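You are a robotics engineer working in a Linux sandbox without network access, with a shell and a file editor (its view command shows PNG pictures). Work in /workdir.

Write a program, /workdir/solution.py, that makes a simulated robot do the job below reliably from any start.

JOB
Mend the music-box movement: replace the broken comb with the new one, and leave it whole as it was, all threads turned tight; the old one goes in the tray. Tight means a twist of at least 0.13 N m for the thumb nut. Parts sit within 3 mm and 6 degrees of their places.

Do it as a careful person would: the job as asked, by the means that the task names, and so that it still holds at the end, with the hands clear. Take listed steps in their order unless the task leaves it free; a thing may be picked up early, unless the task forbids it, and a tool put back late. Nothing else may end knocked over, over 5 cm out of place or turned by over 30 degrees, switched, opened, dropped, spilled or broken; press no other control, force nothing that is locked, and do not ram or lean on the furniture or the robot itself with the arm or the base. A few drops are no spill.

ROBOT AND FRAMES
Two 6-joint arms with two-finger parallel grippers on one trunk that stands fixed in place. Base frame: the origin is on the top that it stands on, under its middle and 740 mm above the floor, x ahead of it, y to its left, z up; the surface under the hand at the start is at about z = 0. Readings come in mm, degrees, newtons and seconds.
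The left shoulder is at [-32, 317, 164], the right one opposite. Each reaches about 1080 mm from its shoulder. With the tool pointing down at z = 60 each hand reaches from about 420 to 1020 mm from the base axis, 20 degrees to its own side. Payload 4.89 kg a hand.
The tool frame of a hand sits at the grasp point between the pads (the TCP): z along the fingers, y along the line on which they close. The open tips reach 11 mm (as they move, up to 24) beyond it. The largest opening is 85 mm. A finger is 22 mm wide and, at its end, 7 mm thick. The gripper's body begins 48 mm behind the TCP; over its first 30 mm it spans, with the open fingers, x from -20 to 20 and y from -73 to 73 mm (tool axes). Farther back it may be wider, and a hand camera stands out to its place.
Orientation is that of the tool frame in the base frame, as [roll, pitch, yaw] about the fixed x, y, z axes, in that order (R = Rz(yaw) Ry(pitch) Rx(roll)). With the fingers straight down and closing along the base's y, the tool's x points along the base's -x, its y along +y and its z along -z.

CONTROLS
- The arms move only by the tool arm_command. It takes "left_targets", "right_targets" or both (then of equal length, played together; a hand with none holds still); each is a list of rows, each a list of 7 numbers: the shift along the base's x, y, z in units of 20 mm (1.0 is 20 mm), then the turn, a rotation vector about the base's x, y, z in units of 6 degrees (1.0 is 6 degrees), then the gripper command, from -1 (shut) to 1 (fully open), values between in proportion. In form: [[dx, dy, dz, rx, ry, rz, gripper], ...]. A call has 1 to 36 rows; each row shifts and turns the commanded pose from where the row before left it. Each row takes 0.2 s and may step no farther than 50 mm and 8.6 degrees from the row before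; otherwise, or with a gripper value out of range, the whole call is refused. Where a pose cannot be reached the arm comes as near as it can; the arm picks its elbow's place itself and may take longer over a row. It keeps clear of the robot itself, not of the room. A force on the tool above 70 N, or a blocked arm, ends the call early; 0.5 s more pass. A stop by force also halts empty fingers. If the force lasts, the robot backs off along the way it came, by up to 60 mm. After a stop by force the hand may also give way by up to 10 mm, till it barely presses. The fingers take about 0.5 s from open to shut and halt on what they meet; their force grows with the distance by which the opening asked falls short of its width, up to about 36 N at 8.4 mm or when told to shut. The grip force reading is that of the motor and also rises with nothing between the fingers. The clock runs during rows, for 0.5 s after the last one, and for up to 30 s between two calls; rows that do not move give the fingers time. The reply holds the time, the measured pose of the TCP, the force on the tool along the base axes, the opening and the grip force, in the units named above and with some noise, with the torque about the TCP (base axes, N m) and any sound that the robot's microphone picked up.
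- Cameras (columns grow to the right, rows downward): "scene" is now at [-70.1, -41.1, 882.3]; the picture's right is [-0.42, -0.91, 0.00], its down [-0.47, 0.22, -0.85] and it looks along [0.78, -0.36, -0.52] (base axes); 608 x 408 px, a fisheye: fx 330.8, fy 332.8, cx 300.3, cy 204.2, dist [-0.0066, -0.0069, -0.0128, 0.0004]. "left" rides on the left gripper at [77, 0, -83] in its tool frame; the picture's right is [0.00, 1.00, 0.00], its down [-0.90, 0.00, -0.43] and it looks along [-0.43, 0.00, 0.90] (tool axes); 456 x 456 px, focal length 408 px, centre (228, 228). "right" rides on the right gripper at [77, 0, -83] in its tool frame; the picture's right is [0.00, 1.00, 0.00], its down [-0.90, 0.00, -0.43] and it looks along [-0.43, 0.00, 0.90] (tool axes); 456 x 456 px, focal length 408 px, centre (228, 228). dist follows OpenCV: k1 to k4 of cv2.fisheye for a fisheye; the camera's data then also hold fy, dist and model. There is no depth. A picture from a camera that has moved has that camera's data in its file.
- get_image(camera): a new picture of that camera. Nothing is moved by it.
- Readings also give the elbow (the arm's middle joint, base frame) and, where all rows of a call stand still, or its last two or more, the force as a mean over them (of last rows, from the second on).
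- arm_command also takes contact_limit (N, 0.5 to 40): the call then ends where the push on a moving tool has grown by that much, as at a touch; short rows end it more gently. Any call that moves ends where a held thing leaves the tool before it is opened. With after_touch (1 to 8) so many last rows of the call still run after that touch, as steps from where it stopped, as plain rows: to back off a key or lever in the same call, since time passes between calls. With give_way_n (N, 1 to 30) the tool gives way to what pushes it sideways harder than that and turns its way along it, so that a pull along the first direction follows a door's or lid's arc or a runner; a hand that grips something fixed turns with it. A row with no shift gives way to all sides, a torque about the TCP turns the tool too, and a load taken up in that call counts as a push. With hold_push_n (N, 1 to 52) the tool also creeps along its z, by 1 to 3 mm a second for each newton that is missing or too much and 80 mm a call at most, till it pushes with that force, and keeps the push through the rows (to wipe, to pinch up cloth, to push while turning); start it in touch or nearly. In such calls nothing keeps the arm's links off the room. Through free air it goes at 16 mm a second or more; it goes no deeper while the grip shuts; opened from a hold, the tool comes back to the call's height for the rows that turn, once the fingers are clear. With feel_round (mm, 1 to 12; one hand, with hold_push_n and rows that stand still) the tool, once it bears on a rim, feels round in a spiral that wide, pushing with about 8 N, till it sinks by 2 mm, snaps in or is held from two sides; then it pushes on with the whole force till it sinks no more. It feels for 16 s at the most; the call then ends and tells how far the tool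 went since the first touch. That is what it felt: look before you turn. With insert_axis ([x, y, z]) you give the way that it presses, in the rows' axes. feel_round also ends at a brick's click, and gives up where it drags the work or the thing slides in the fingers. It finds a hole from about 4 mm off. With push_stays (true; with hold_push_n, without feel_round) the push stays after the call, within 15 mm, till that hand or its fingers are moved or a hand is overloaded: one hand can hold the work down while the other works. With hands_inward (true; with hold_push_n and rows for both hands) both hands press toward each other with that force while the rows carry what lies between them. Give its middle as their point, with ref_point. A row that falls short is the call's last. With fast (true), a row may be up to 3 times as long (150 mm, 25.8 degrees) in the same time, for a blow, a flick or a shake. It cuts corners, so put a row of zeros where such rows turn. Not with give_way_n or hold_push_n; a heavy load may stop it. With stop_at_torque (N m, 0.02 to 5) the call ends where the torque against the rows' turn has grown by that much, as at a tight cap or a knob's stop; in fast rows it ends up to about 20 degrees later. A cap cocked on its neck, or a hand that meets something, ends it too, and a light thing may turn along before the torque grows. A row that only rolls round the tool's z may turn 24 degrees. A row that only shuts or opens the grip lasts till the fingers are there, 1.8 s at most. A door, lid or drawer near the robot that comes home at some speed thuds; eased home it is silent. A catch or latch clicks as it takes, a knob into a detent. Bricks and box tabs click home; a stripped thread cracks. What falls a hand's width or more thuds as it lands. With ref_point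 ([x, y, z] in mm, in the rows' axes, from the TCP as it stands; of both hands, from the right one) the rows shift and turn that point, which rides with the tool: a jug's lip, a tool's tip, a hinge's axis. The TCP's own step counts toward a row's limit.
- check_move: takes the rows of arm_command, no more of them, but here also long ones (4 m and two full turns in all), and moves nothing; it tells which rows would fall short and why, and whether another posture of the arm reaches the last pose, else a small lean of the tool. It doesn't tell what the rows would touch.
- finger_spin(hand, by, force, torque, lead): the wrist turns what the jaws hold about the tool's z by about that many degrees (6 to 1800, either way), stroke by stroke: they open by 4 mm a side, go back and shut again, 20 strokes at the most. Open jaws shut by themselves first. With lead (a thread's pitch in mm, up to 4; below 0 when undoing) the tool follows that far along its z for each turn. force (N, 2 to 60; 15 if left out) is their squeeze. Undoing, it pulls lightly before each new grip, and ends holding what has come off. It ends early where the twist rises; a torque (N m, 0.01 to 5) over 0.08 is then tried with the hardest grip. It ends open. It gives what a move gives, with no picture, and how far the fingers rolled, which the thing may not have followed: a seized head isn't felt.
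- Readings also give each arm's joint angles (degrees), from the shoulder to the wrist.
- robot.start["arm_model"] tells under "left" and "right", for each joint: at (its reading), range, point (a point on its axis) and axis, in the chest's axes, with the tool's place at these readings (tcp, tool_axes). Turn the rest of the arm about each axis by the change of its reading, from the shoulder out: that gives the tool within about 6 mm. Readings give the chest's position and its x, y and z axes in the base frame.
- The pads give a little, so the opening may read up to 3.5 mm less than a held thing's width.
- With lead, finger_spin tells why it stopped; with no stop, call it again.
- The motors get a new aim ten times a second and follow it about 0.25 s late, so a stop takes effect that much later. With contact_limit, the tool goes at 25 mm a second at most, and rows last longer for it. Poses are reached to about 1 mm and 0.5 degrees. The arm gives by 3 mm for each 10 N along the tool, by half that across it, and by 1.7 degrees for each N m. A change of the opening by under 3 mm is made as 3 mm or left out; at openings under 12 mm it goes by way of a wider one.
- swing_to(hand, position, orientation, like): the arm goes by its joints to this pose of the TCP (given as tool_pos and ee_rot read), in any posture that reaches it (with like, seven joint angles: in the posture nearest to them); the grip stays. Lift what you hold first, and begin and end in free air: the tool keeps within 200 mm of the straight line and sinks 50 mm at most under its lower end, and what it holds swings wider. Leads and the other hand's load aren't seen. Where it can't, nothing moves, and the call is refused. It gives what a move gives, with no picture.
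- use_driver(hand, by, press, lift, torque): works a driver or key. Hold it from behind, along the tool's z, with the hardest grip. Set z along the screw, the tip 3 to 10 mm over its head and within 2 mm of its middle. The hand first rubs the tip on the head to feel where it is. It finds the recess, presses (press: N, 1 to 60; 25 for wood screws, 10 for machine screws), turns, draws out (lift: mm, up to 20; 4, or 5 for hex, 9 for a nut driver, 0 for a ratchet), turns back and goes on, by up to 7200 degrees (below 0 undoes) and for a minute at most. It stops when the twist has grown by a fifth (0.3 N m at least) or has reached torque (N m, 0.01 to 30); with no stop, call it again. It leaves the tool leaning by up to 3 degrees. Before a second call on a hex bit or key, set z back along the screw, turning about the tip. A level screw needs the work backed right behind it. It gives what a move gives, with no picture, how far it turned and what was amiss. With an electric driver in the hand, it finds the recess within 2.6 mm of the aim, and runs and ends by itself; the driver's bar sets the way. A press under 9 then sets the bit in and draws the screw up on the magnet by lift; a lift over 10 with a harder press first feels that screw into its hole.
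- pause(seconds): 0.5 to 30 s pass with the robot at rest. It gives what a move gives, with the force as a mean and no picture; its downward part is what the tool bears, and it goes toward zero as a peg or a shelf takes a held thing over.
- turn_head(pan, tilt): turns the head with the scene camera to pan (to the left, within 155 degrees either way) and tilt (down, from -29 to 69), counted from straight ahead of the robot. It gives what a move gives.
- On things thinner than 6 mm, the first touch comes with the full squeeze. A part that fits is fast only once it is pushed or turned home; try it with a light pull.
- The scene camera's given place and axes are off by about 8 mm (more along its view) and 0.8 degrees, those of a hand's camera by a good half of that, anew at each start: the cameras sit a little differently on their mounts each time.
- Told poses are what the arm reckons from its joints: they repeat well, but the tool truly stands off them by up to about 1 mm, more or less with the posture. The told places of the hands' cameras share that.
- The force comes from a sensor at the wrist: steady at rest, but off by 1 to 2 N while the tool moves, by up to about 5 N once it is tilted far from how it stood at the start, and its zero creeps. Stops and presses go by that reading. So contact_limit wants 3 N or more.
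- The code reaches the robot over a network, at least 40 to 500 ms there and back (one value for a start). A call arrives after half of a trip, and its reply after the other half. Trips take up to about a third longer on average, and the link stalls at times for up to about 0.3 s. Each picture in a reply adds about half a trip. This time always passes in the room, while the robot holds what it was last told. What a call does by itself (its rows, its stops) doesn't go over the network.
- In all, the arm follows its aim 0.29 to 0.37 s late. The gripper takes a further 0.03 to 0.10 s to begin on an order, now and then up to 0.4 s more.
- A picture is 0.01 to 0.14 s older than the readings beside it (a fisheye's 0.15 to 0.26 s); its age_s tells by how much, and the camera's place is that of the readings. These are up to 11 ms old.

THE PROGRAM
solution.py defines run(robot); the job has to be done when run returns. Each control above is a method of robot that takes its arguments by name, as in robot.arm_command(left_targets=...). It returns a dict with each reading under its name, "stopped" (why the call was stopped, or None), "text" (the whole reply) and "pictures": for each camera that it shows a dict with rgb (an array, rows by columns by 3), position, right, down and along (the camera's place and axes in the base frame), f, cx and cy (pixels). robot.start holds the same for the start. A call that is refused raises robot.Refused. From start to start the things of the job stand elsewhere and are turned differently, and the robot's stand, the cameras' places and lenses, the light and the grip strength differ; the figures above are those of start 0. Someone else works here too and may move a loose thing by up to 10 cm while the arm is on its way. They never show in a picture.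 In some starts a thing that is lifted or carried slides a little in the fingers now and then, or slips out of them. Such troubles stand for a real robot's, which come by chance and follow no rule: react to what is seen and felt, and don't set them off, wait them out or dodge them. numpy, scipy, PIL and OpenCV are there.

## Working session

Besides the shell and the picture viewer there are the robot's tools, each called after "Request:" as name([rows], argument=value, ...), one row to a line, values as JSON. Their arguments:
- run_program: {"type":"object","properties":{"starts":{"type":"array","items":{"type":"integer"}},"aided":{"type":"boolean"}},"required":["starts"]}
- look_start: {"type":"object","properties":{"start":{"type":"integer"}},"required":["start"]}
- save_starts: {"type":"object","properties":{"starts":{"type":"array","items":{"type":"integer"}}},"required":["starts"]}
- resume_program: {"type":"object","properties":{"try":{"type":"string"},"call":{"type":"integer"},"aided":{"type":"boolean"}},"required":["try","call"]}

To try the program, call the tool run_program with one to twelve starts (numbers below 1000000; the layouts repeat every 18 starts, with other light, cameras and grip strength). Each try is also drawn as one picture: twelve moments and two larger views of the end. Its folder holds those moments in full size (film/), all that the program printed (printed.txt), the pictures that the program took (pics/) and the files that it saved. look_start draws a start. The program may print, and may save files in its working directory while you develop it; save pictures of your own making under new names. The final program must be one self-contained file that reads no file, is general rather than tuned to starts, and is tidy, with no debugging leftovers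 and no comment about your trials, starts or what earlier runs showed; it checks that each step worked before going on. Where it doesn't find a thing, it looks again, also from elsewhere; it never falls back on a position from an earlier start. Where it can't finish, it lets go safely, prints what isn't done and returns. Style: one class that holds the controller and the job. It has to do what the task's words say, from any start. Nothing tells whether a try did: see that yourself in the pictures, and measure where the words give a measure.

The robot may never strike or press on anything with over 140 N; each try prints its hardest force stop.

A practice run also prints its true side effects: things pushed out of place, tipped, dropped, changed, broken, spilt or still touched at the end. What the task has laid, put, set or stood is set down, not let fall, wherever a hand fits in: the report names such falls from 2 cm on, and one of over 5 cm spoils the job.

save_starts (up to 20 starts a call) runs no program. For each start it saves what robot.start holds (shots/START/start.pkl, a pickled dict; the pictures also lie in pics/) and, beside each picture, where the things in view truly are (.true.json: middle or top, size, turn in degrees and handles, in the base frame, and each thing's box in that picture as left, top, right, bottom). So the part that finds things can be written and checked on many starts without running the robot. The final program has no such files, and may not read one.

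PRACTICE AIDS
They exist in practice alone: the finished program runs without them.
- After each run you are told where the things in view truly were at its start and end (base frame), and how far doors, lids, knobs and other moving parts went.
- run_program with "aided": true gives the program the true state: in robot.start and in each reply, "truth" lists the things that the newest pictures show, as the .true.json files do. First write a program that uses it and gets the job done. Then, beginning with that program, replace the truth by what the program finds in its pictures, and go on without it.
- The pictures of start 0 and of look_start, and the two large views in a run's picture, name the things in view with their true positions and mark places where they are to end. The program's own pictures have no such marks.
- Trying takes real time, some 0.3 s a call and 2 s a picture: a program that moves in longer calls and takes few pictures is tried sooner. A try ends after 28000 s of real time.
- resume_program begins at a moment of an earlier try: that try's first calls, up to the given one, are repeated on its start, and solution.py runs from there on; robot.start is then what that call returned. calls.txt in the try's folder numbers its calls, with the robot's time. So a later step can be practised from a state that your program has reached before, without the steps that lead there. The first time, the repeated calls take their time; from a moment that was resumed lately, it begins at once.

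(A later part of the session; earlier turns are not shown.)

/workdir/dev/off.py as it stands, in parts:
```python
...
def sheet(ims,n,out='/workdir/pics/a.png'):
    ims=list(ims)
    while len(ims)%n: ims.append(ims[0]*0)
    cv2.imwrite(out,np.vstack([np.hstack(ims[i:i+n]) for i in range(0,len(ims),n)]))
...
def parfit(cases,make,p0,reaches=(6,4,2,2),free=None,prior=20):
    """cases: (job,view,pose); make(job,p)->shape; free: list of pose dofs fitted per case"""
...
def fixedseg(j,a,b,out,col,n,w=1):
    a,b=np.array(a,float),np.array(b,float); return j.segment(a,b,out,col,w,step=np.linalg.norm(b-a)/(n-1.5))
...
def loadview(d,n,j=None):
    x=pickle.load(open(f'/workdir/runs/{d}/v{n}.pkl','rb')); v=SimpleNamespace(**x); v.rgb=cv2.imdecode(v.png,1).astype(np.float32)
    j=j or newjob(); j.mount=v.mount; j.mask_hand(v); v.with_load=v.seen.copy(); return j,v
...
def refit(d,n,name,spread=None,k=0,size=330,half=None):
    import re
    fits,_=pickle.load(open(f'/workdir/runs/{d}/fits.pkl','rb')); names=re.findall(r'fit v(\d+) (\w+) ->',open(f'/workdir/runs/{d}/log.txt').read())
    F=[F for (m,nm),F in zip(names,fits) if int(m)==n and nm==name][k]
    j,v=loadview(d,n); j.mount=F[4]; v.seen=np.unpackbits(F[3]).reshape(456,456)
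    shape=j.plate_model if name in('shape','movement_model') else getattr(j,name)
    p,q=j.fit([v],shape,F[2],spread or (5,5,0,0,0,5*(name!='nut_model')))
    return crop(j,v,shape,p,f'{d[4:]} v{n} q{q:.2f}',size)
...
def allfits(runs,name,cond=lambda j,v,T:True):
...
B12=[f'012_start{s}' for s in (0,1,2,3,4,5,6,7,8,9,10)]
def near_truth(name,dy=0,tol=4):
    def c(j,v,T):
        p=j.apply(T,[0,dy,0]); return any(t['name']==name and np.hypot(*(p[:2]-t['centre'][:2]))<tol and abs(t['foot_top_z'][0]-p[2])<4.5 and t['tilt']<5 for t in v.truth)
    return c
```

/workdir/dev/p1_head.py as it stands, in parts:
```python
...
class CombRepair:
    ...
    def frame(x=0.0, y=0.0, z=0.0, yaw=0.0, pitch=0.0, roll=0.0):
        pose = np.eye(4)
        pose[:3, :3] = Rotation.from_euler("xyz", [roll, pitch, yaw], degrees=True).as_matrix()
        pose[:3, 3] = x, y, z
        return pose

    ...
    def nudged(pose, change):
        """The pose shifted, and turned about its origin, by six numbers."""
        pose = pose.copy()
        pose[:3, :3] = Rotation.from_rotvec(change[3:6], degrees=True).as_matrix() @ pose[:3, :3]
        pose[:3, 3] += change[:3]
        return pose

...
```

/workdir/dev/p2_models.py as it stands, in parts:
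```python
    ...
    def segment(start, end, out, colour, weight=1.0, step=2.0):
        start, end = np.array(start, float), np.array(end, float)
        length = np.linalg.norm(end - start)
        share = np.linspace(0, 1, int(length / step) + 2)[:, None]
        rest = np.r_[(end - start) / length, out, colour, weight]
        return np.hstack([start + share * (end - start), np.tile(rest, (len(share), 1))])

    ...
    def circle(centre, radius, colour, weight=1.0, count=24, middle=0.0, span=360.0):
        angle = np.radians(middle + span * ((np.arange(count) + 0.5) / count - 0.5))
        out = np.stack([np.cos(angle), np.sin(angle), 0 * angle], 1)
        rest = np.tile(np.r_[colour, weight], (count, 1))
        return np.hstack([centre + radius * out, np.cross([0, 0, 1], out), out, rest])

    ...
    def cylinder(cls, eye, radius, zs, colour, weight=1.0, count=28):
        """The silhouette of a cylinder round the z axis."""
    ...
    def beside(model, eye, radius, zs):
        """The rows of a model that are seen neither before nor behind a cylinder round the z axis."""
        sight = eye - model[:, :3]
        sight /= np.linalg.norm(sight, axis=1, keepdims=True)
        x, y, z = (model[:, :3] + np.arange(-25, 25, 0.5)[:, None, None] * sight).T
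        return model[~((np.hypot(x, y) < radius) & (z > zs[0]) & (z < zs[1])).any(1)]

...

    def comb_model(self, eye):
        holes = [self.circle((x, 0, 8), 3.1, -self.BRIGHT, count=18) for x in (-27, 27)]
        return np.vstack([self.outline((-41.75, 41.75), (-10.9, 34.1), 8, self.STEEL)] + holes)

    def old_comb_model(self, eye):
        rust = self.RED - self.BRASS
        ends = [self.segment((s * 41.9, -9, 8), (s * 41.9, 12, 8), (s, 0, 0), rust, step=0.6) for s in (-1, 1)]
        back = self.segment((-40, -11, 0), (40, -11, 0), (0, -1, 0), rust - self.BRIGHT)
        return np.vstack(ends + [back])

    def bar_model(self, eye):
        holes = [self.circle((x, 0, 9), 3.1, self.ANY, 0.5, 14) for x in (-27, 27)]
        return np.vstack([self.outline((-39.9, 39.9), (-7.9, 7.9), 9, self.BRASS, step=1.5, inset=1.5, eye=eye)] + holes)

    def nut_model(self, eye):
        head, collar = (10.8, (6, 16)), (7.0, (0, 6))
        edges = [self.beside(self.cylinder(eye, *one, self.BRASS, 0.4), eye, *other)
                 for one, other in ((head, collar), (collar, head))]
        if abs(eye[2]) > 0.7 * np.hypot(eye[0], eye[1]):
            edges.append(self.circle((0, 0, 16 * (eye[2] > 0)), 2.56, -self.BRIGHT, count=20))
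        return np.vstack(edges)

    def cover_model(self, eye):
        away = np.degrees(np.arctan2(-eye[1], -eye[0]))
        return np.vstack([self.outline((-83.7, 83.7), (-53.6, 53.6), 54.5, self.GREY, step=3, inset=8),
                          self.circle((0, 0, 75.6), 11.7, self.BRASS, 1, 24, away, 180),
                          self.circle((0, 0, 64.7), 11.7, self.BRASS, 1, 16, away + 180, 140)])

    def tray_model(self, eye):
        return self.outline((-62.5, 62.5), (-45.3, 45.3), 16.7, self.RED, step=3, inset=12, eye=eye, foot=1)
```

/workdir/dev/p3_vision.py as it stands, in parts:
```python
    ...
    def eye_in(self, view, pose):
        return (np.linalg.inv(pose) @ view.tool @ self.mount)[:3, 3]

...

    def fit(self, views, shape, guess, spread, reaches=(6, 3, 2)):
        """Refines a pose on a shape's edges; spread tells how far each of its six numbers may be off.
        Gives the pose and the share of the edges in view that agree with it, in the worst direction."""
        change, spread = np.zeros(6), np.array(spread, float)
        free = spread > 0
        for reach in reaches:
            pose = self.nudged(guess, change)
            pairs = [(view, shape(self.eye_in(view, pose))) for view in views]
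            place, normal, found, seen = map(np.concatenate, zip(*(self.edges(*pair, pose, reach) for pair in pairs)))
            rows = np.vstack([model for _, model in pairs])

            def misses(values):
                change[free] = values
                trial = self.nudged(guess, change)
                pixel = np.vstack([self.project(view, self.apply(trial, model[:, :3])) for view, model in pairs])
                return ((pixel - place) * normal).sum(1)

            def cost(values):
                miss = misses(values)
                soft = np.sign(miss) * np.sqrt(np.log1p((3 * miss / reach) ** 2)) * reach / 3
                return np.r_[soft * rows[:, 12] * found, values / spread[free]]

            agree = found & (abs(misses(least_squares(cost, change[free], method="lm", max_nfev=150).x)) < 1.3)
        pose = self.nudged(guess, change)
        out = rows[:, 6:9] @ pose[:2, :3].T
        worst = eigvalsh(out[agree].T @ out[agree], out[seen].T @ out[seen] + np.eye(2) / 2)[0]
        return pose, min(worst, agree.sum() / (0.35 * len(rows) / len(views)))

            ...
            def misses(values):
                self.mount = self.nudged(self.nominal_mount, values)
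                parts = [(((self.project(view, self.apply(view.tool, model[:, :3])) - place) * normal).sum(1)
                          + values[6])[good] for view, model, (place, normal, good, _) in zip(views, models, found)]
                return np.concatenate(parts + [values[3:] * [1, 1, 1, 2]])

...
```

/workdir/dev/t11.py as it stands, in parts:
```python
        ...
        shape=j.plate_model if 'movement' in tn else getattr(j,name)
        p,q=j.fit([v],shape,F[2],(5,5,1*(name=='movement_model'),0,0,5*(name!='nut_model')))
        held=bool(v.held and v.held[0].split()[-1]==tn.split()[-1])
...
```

View /workdir/pics/a.png

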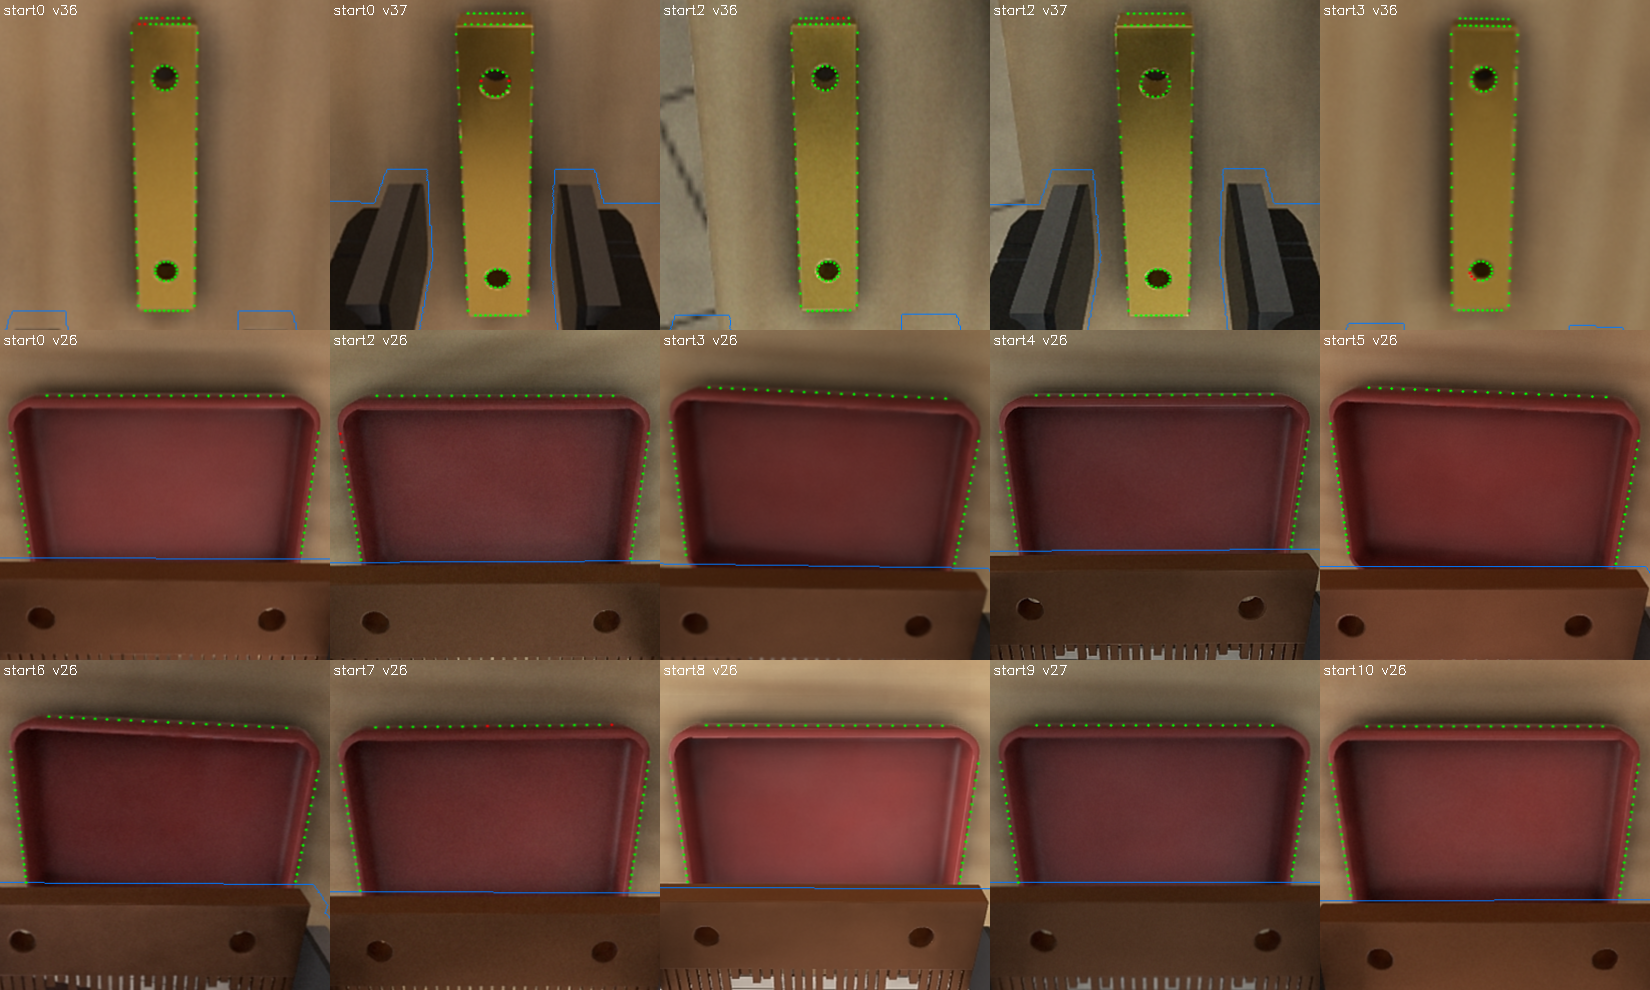

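```bash
cd /workdir/dev && python3 - <<'E'
s=open('p2_models.py').read()
a=s.index('    def old_comb_model')
s=s[:a]+'''    def old_comb_model(self, eye):
        rust = self.RED - self.BRASS / 2 - self.BRIGHT / 2
        ends = [self.segment((s * 41.9, -9, 8), (s * 41.9, 12, 8), (s, 0, 0), rust, step=0.8) for s in (-1, 1)]
        back = self.segment((-40, -11, 8 * (eye[1] > -11)), (40, -11, 8 * (eye[1] > -11)), (0, -1, 0), rust)
        return np.vstack([*ends, back, *self.holes(8, eye, self.old_comb.seated)])

    def bar_model(self, eye):
        colour = self.BRASS + self.BRIGHT / 2
        sides = [self.segment((-38, s * 7.9, 9), (38, s * 7.9, 9), (0, s, 0), colour) for s in (-1, 1)]
        ends = [self.segment((s * 39.8, -6, 9), (s * 39.8, 6, 9), (s, 0, 0), self.BRIGHT if s * eye[0] > 45 else colour,
                             step=1) for s in (-1, 1)]
        return np.vstack(sides + ends + self.holes(9, eye, self.bar.seated))

    def nut_model(self, eye):
        head, collar = (10.35, (7, 16)), (6.6, (0.3, 7))
        edges = [self.beside(self.cylinder(eye, *one, self.BRASS + self.BRIGHT / 2, 0.4), eye, *other)
                 for one, other in ((head, collar), (collar, head))]
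        if abs(eye[2]) > 0.7 * np.hypot(eye[0], eye[1]):
            edges.append(self.circle((0, 0, 16 * (eye[2] > 0)), 2.56, -self.BRIGHT, count=20))
        return np.vstack(edges)

    def cover_model(self, eye):
        walls = self.outline((-83.7, 83.7), (-53.6, 53.6), 54.5, self.GREY, step=3, inset=8)
        knob = self.cylinder(eye, 11.7, (64.7, 75.6), self.BRASS, count=44)
        return np.vstack([walls[(walls[:, 6] == 0) | (eye[2] > 280)], knob])

    def tray_model(self, eye):
        return self.outline((-63, 63), (-45.3, 45.3), 18.3, self.RED, step=3, inset=12, eye=eye, foot=1)
'''
s=s.replace('''    def comb_model(self, eye):
        holes = [self.circle((x, 0, 8), 3.1, -self.BRIGHT, count=18) for x in (-27, 27)]
        return np.vstack([self.outline((-41.75, 41.75), (-10.9, 34.1), 8, self.STEEL)] + holes)
''','''    def holes(self, z, filled):
        return [] if filled else [self.circle((x, 0, z), 3.1, -self.BRIGHT, count=18) for x in (-27, 27)]

    def comb_model(self, eye):
        outline = self.outline((-41.75, 41.75), (-10.9, 34.1), 8, self.STEEL)
        return np.vstack([outline, *self.holes(8, self.new_comb.seated)])
''').replace('self.holes(8, eye, ','self.holes(8, ').replace('self.holes(9, eye, ','self.holes(9, ')
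open('p2_models.py','w').write(s)
s=open('t11.py').read()
s=s.replace("        shape=j.plate_model","        j.bar.seated=j.old_comb.seated=j.new_comb.seated=bool(30<F[2][2,3]<50)\n        shape=j.plate_model").replace("(5,5,1*(name=='movement_model'),0,0,5*(name!='nut_model')))","(5,5,1*(name=='movement_model'),0,0,5*(name!='nut_model')),(10,5,3,2) if name=='movement_model' else (6,3,2))")
s=s.replace("        p,q=j.fit([v],shape,F[2],","        G=F[2]\n        if ok and name in('movement_model','shape'): G=j.frame(*ok[0]['centre'][:2],G[2,3],ok[0]['yaw'])\n        p,q=j.fit([v],shape,G,")
open('t11.py','w').write(s)
s=open('off.py').read()
s=s.replace("    shape=j.plate_model if name in","    j.bar.seated=j.old_comb.seated=j.new_comb.seated=bool(30<F[2][2,3]<50)\n    shape=j.plate_model if name in")
open('off.py','w').write(s)
E
python3 t11.py | cut -c1-170
```

```text
('bar_model', 'held', 'near', True) 49 [0.49 0.63] ['0.44@10:40', '0.49@9:22', '0.49@1:21', '0.49@10:21']
('bar_model', 'loose', 'far', True) 9 [0.9  0.99] ['0.82@10:36', '0.92@0:36', '0.94@3:36', '0.97@4:36']
('bar_model', 'loose', 'near', True) 9 [0.86 0.96] ['0.61@10:37', '0.92@5:37', '0.96@0:37', '0.96@3:37']
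('bar_model', 'on', 'far', True) 1 [0.49 0.49] ['0.49@6:42']
('bar_model', 'on', 'near', True) 19 [0.49 0.49] ['0.49@5:20', '0.49@0:42', '0.49@8:20', '0.49@4:20']
('comb_model', 'held', 'near', True) 33 [0.34 0.94] ['0.31@9:42', '0.31@9:34', '0.34@9:44', '0.34@9:36']
('comb_model', 'loose', 'far', True) 10 [0.99 0.99] ['0.99@5:29', '0.99@0:29', '0.99@3:29', '0.99@8:29']
('comb_model', 'loose', 'near', True) 10 [0.93 0.98] ['0.88@10:30', '0.94@6:30', '0.95@5:30', '0.97@4:30']
('comb_model', 'on', 'far', True) 5 [0.96 0.99] ['0.96@6:35', '0.96@7:35', '0.99@8:35', '0.99@10:35']
('comb_model', 'on', 'near', True) 4 [0.97 0.98] ['0.97@2:35', '0.97@0:35', '0.98@3:35', '0.99@5:35']
('cover_model', 'held', 'far', True) 57 [0.53 0.72] ['0.47@6:71', '0.48@6:74', '0.50@6:77', '0.51@5:60']
('cover_model', 'loose', 'far', True) 24 [0.62 0.8 ] ['0.57@6:75', '0.58@6:76', '0.61@6:70', '0.64@8:55']
('cover_model', 'on', 'far', True) 19 [0.62 0.73] ['0.57@0:8', '0.60@10:8', '0.62@4:8', '0.62@4:61']
('movement_model', 'loose', 'far', False) 6 [0.51 0.7 ] ['0.72@10:46', '0.72@10:49', '0.72@7:62']
('movement_model', 'loose', 'far', True) 113 [0.91 0.97] ['0.62@9:12', '0.74@2:11', '0.87@9:20', '0.87@6:60']
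('nut_model', 'held', 'near', True) 81 [0.56 0.74] ['0.44@2:13', '0.46@0:17', '0.46@8:47', '0.50@1:17']
('nut_model', 'loose', 'far', False) 44 [0.16 0.41] ['0.90@0:75', '0.96@0:70', '0.97@0:80']
('nut_model', 'loose', 'far', True) 22 [0.94 0.98] ['0.34@0:52', '0.94@3:49', '0.94@10:43', '0.94@0:43']
('nut_model', 'loose', 'near', False) 3 [0. 0.] ['0.00@0:50', '0.00@7:50', '0.32@0:84']
('nut_model', 'loose', 'near', True) 18 [0.75 0.85] ['0.71@2:50', '0.71@10:44', '0.76@8:44', '0.77@2:44']
('nut_model', 'on', 'near', False) 1 [0.17 0.17] ['0.17@10:52']
('nut_model', 'on', 'near', True) 38 [0.6  0.69] ['0.54@10:16', '0.58@2:12', '0.59@3:16', '0.59@7:16']
('old_comb_model', 'held', 'near', False) 4 [0.3  0.47] ['0.46@3:27', '0.47@5:27', '0.48@6:27']
('old_comb_model', 'held', 'near', True) 17 [0.   0.49] ['-0.00@5:25', '-0.00@8:25', '0.00@10:25', '0.40@7:25']
('old_comb_model', 'loose', 'far', False) 5 [0.5  0.54] ['0.54@1:29', '0.55@1:26', '0.57@1:30']
('old_comb_model', 'loose', 'far', True) 10 [0.19 0.21] ['0.14@2:28', '0.20@9:29', '0.20@8:28', '0.21@3:28']
('old_comb_model', 'on', 'near', True) 11 [0.5 0.5] ['0.50@8:24', '0.50@7:24', '0.50@4:24', '0.50@6:24']
('shape', 'loose', 'far', False) 3 [0.28 0.43] ['0.25@7:63', '0.43@5:59', '0.72@10:51']
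('shape', 'loose', 'far', True) 95 [0.78 0.95] ['0.58@5:33', '0.58@2:20', '0.63@9:13', '0.65@10:24']
('shape', 'loose', 'near', True) 3 [0.69 0.7 ] ['0.68@1:24', '0.70@0:24', '0.80@2:24']
('tray_model', 'loose', 'far', True) 10 [0.93 0.99] ['0.88@2:26', '0.93@7:26', '0.99@9:27', '0.99@10:26']
```

```bash
cd /workdir/dev && python3 -c "
from off import *
L=[('0',80,'nut_model'),('0',70,'nut_model'),('2',13,'nut_model'),('8',47,'nut_model'),('10',16,'nut_model'),('10',40,'bar_model'),('10',37,'bar_model'),('5',20,'bar_model'),('0',42,'bar_model'),('8',24,'old_comb_model'),('6',71,'cover_model'),('6',75,'cover_model'),('0',8,'cover_model'),('10',46,'movement_model'),('2',20,'shape')]
sheet([refit('012_start'+s,n,m) for s,n,m in L],5)"
```

```text
(no output)
```

View /workdir/pics/a.png

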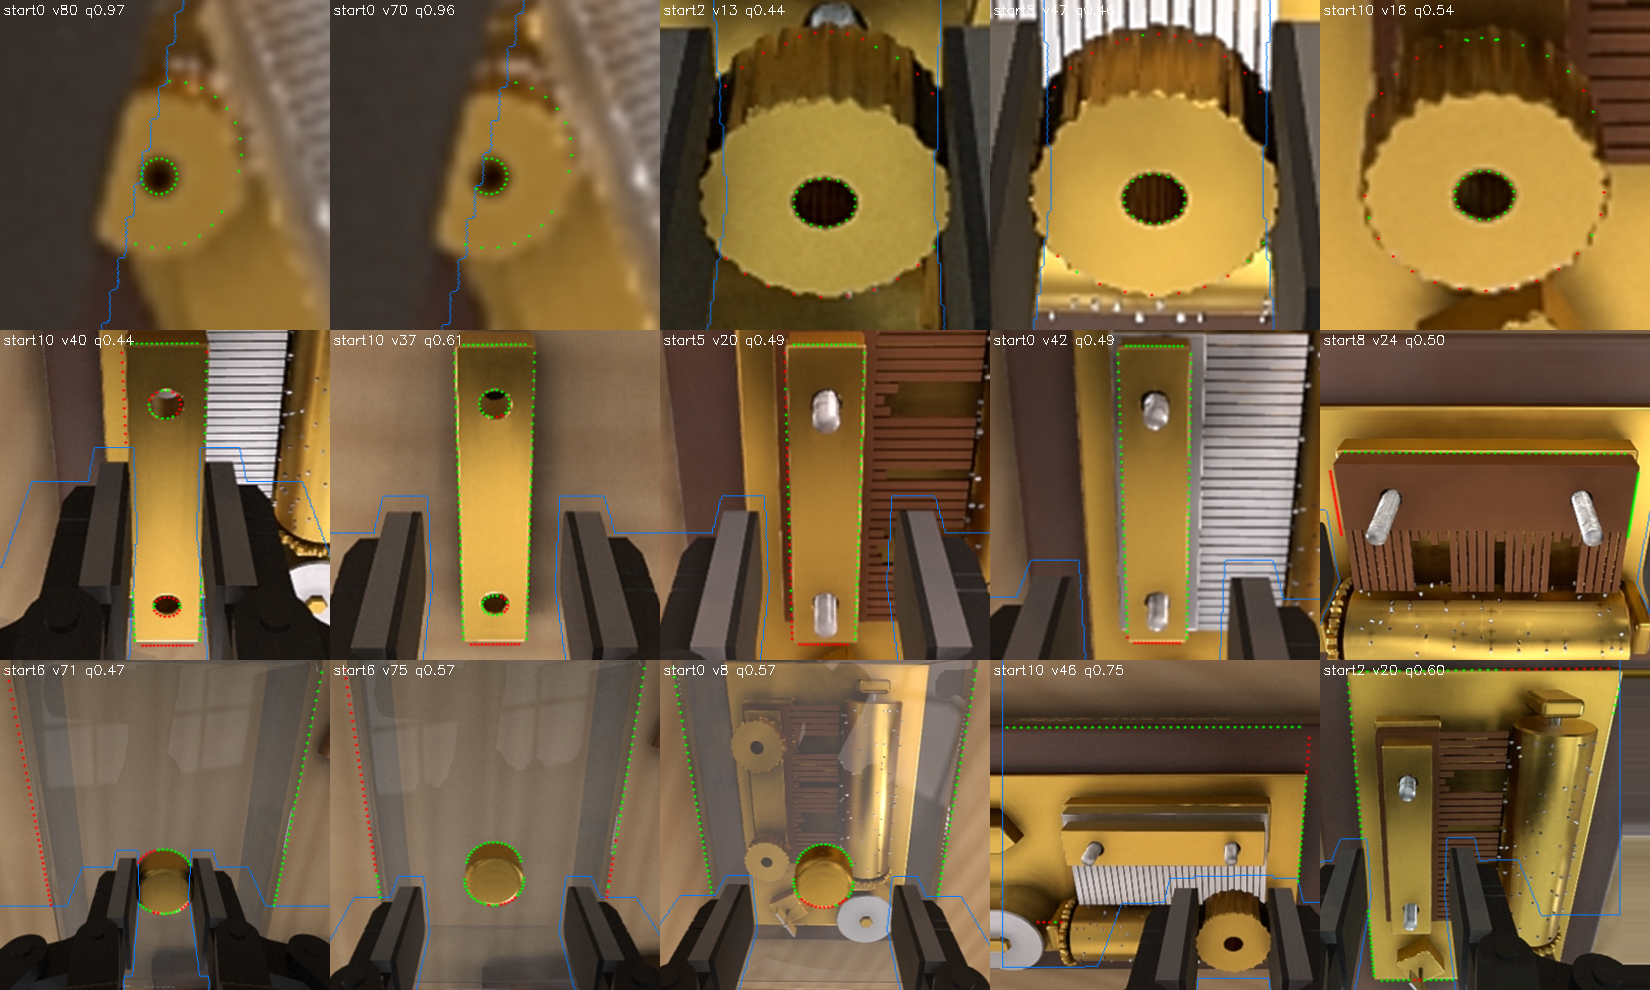

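```bash
cd /workdir/dev && python3 - <<'E'
s=open('p2_models.py').read()
a=s.index('    def nut_model'); b=s.index('    def cover_model')
s=s[:a]+'''    def nut_model(self, eye):
        """From near above, the bore alone: it is sharp against any background."""
        bore = self.circle((0, 0, 16 * (eye[2] > 0)), 2.56, -self.BRIGHT, count=20)
        aside = np.hypot(eye[0], eye[1])
        if aside < eye[2] < 160:
            return bore
        head, collar = (10.35, (7, 16)), (6.6, (0.3, 7))
        edges = [self.beside(self.cylinder(eye, *one, self.BRASS + self.BRIGHT / 2, 0.4), eye, *other)
                 for one, other in ((head, collar), (collar, head))]
        return np.vstack(edges + [bore] * int(abs(eye[2]) > 0.7 * aside))

'''+s[b:]
open('p2_models.py','w').write(s)
s=open('p3_vision.py').read()
s=s.replace("reaches=(6, 3, 2)):","reaches=(6, 4, 3)):")
s=s.replace('''            agree = found & (abs(misses(least_squares(cost, change[free], method="lm", max_nfev=150).x)) < 1.3)
        pose = self.nudged(guess, change)
''','''            miss = misses(least_squares(cost, change[free], method="lm", max_nfev=150).x)
        pose = self.nudged(guess, change)
        agree = found & (abs(miss) < 0.7 + 0.45 * views[0].f / np.linalg.norm(self.eye_in(views[0], pose)))
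''')
open('p3_vision.py','w').write(s)
s=open('t11.py').read().replace("(10,5,3,2) if name=='movement_model' else (6,3,2)","(10,6,4,3) if name=='movement_model' else (6,4,3)")
open('t11.py','w').write(s)
E
python3 t11.py | cut -c1-170
```

```text
('bar_model', 'held', 'near', True) 49 [0.52 0.78] ['0.49@9:22', '0.49@10:21', '0.49@10:41', '0.49@5:21']
('bar_model', 'loose', 'far', True) 9 [0.96 0.99] ['0.92@0:36', '0.97@10:36', '0.99@7:36', '0.99@2:36']
('bar_model', 'loose', 'near', True) 9 [0.92 0.99] ['0.69@10:37', '0.97@0:37', '0.97@2:37', '0.99@3:37']
('bar_model', 'on', 'far', True) 1 [0.49 0.49] ['0.49@6:42']
('bar_model', 'on', 'near', True) 19 [0.49 0.49] ['0.49@2:20', '0.49@3:42', '0.49@0:42', '0.49@0:20']
('comb_model', 'held', 'near', True) 33 [0.54 0.98] ['0.49@9:34', '0.52@9:42', '0.54@9:36', '0.54@9:44']
('comb_model', 'loose', 'far', True) 10 [0.99 0.99] ['0.99@0:29', '0.99@2:29', '0.99@7:29', '0.99@3:29']
('comb_model', 'loose', 'near', True) 10 [0.99 0.99] ['0.99@6:30', '0.99@7:30', '0.99@3:30', '0.99@0:30']
('comb_model', 'on', 'far', True) 5 [0.96 0.99] ['0.96@6:35', '0.96@7:35', '0.99@10:35', '0.99@4:35']
('comb_model', 'on', 'near', True) 4 [0.96 0.97] ['0.96@0:35', '0.96@3:35', '0.98@2:35', '0.98@5:35']
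('cover_model', 'held', 'far', True) 57 [0.61 0.84] ['0.52@6:79', '0.53@6:77', '0.54@6:80', '0.55@6:74']
('cover_model', 'loose', 'far', True) 24 [0.69 0.86] ['0.63@6:76', '0.66@6:70', '0.68@6:75', '0.71@6:69']
('cover_model', 'on', 'far', True) 19 [0.73 0.88] ['0.67@6:81', '0.71@10:66', '0.74@6:8', '0.77@3:61']
('movement_model', 'loose', 'far', False) 6 [0.49 0.63] ['0.67@10:47', '0.71@10:49', '0.72@10:46']
('movement_model', 'loose', 'far', True) 113 [0.91 0.97] ['0.68@9:12', '0.87@6:60', '0.87@10:57', '0.90@6:54']
('nut_model', 'held', 'near', True) 81 [0.95 0.95] ['0.95@9:14', '0.95@7:17', '0.95@3:17', '0.95@2:17']
('nut_model', 'loose', 'far', False) 44 [0.17 0.4 ] ['0.86@0:75', '0.96@0:70', '0.97@0:80']
('nut_model', 'loose', 'far', True) 22 [0.94 0.98] ['0.32@0:52', '0.94@8:43', '0.94@0:43', '0.94@4:43']
('nut_model', 'loose', 'near', False) 3 [0. 0.] ['0.00@0:50', '0.00@7:50', '0.95@0:84']
('nut_model', 'loose', 'near', True) 18 [0.95 0.95] ['0.95@8:44', '0.95@8:50', '0.95@0:44', '0.95@2:44']
('nut_model', 'on', 'near', False) 1 [0.35 0.35] ['0.35@10:52']
('nut_model', 'on', 'near', True) 38 [0.95 0.95] ['0.95@1:16', '0.95@3:12', '0.95@3:16', '0.95@4:16']
('old_comb_model', 'held', 'near', False) 4 [0.4  0.53] ['0.49@3:27', '0.58@6:27', '0.64@5:27']
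('old_comb_model', 'held', 'near', True) 17 [-0.   0.8] ['-0.00@10:25', '-0.00@5:25', '-0.00@8:25', '0.40@7:25']
('old_comb_model', 'loose', 'far', False) 5 [0.51 0.55] ['0.55@1:29', '0.56@1:28', '0.59@1:30']
('old_comb_model', 'loose', 'far', True) 10 [0.24 0.24] ['0.24@8:28', '0.24@5:28', '0.24@9:29', '0.24@10:28']
('old_comb_model', 'on', 'near', True) 11 [0.5  0.62] ['0.50@9:25', '0.50@8:24', '0.50@6:24', '0.50@3:24']
('shape', 'loose', 'far', False) 3 [0.31 0.43] ['0.28@7:63', '0.43@5:59', '0.72@10:51']
('shape', 'loose', 'far', True) 95 [0.85 0.95] ['0.63@9:13', '0.69@4:24', '0.70@10:24', '0.70@9:25']
('shape', 'loose', 'near', True) 3 [0.69 0.7 ] ['0.68@1:24', '0.70@0:24', '0.80@2:24']
('tray_model', 'loose', 'far', True) 10 [0.98 0.99] ['0.93@7:26', '0.99@2:26', '0.99@4:26', '0.99@6:26']
```

```bash
cd /workdir/dev && python3 - <<'E'
s=open('p2_models.py').read()
s=s.replace('''        ends = [self.segment((s * 39.8, -6, 9), (s * 39.8, 6, 9), (s, 0, 0), self.BRIGHT if s * eye[0] > 45 else colour,
                             step=1) for s in (-1, 1)]
''','''        ends = [self.segment((s * 39.7, -6, 9), (s * 39.7, 6, 9), (s, 0, 0), colour, step=1)
                for s in (-1, 1) if s * eye[0] < 45]
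''')
open('p2_models.py','w').write(s)
E
cat > t13.py <<'E'
from off import *
C=[c for c in allfits(B12,'old_comb_model',near_truth('broken comb',11.5)) if c[1].opening>84.5 and c[2][2,3]>30]
def mk(j,p):
    rust = j.RED - j.BRASS / 2 - j.BRIGHT / 2
    return lambda eye: np.vstack([fixedseg(j,(s*p[0],-9,8),(s*p[0],12,8),(s,0,0),rust,20) for s in(-1,1)]+[fixedseg(j,(-40,-11,0),(40,-11,0),(0,-1,0),rust,30)])
print(len(C)); parfit(C,mk,[41.9],(5,4,3,3),[0,1,5])
C=allfits(B12,'cover_model',near_truth('dust cover'))[::3]
def mk(j,p):
    return lambda eye: np.vstack([fixedseg(j,(-75,s*p[0],54.5),(75,s*p[0],54.5),(0,s,0),j.GREY,40) for s in(-1,1)]+[j.cylinder(eye,p[1],(p[2],p[3]),j.BRASS,count=44)[:0],j.circle((0,0,p[3]),p[1],j.BRASS,1,20,np.degrees(np.arctan2(-eye[1],-eye[0])),180),j.circle((0,0,p[2]),p[1],j.BRASS,1,20,np.degrees(np.arctan2(eye[1],eye[0])),140)])
print(len(C)); parfit(C,mk,[53.6,11.7,64.7,75.6],(5,4,3,3),[0,1,5])
ims=[]
for n in (76,77):
    j,v=loadview('012_start6',n); im=v.rgb[:,:,::-1]; im=np.clip((im-im.mean((0,1)))*3+128,0,255).astype(np.uint8); ims.append(cv2.resize(im,(600,600)))
    ims.append(refit('012_start6',n,'cover_model',size=600))
sheet(ims,2)
E
python3 t13.py
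```

```text
11
params [41.48] inliers 0.9 found 770 / 770 med 0.22
34
params [53.49 11.62 65.37 76.4 ] inliers 0.85 found 3019 / 3066 med 0.29
```

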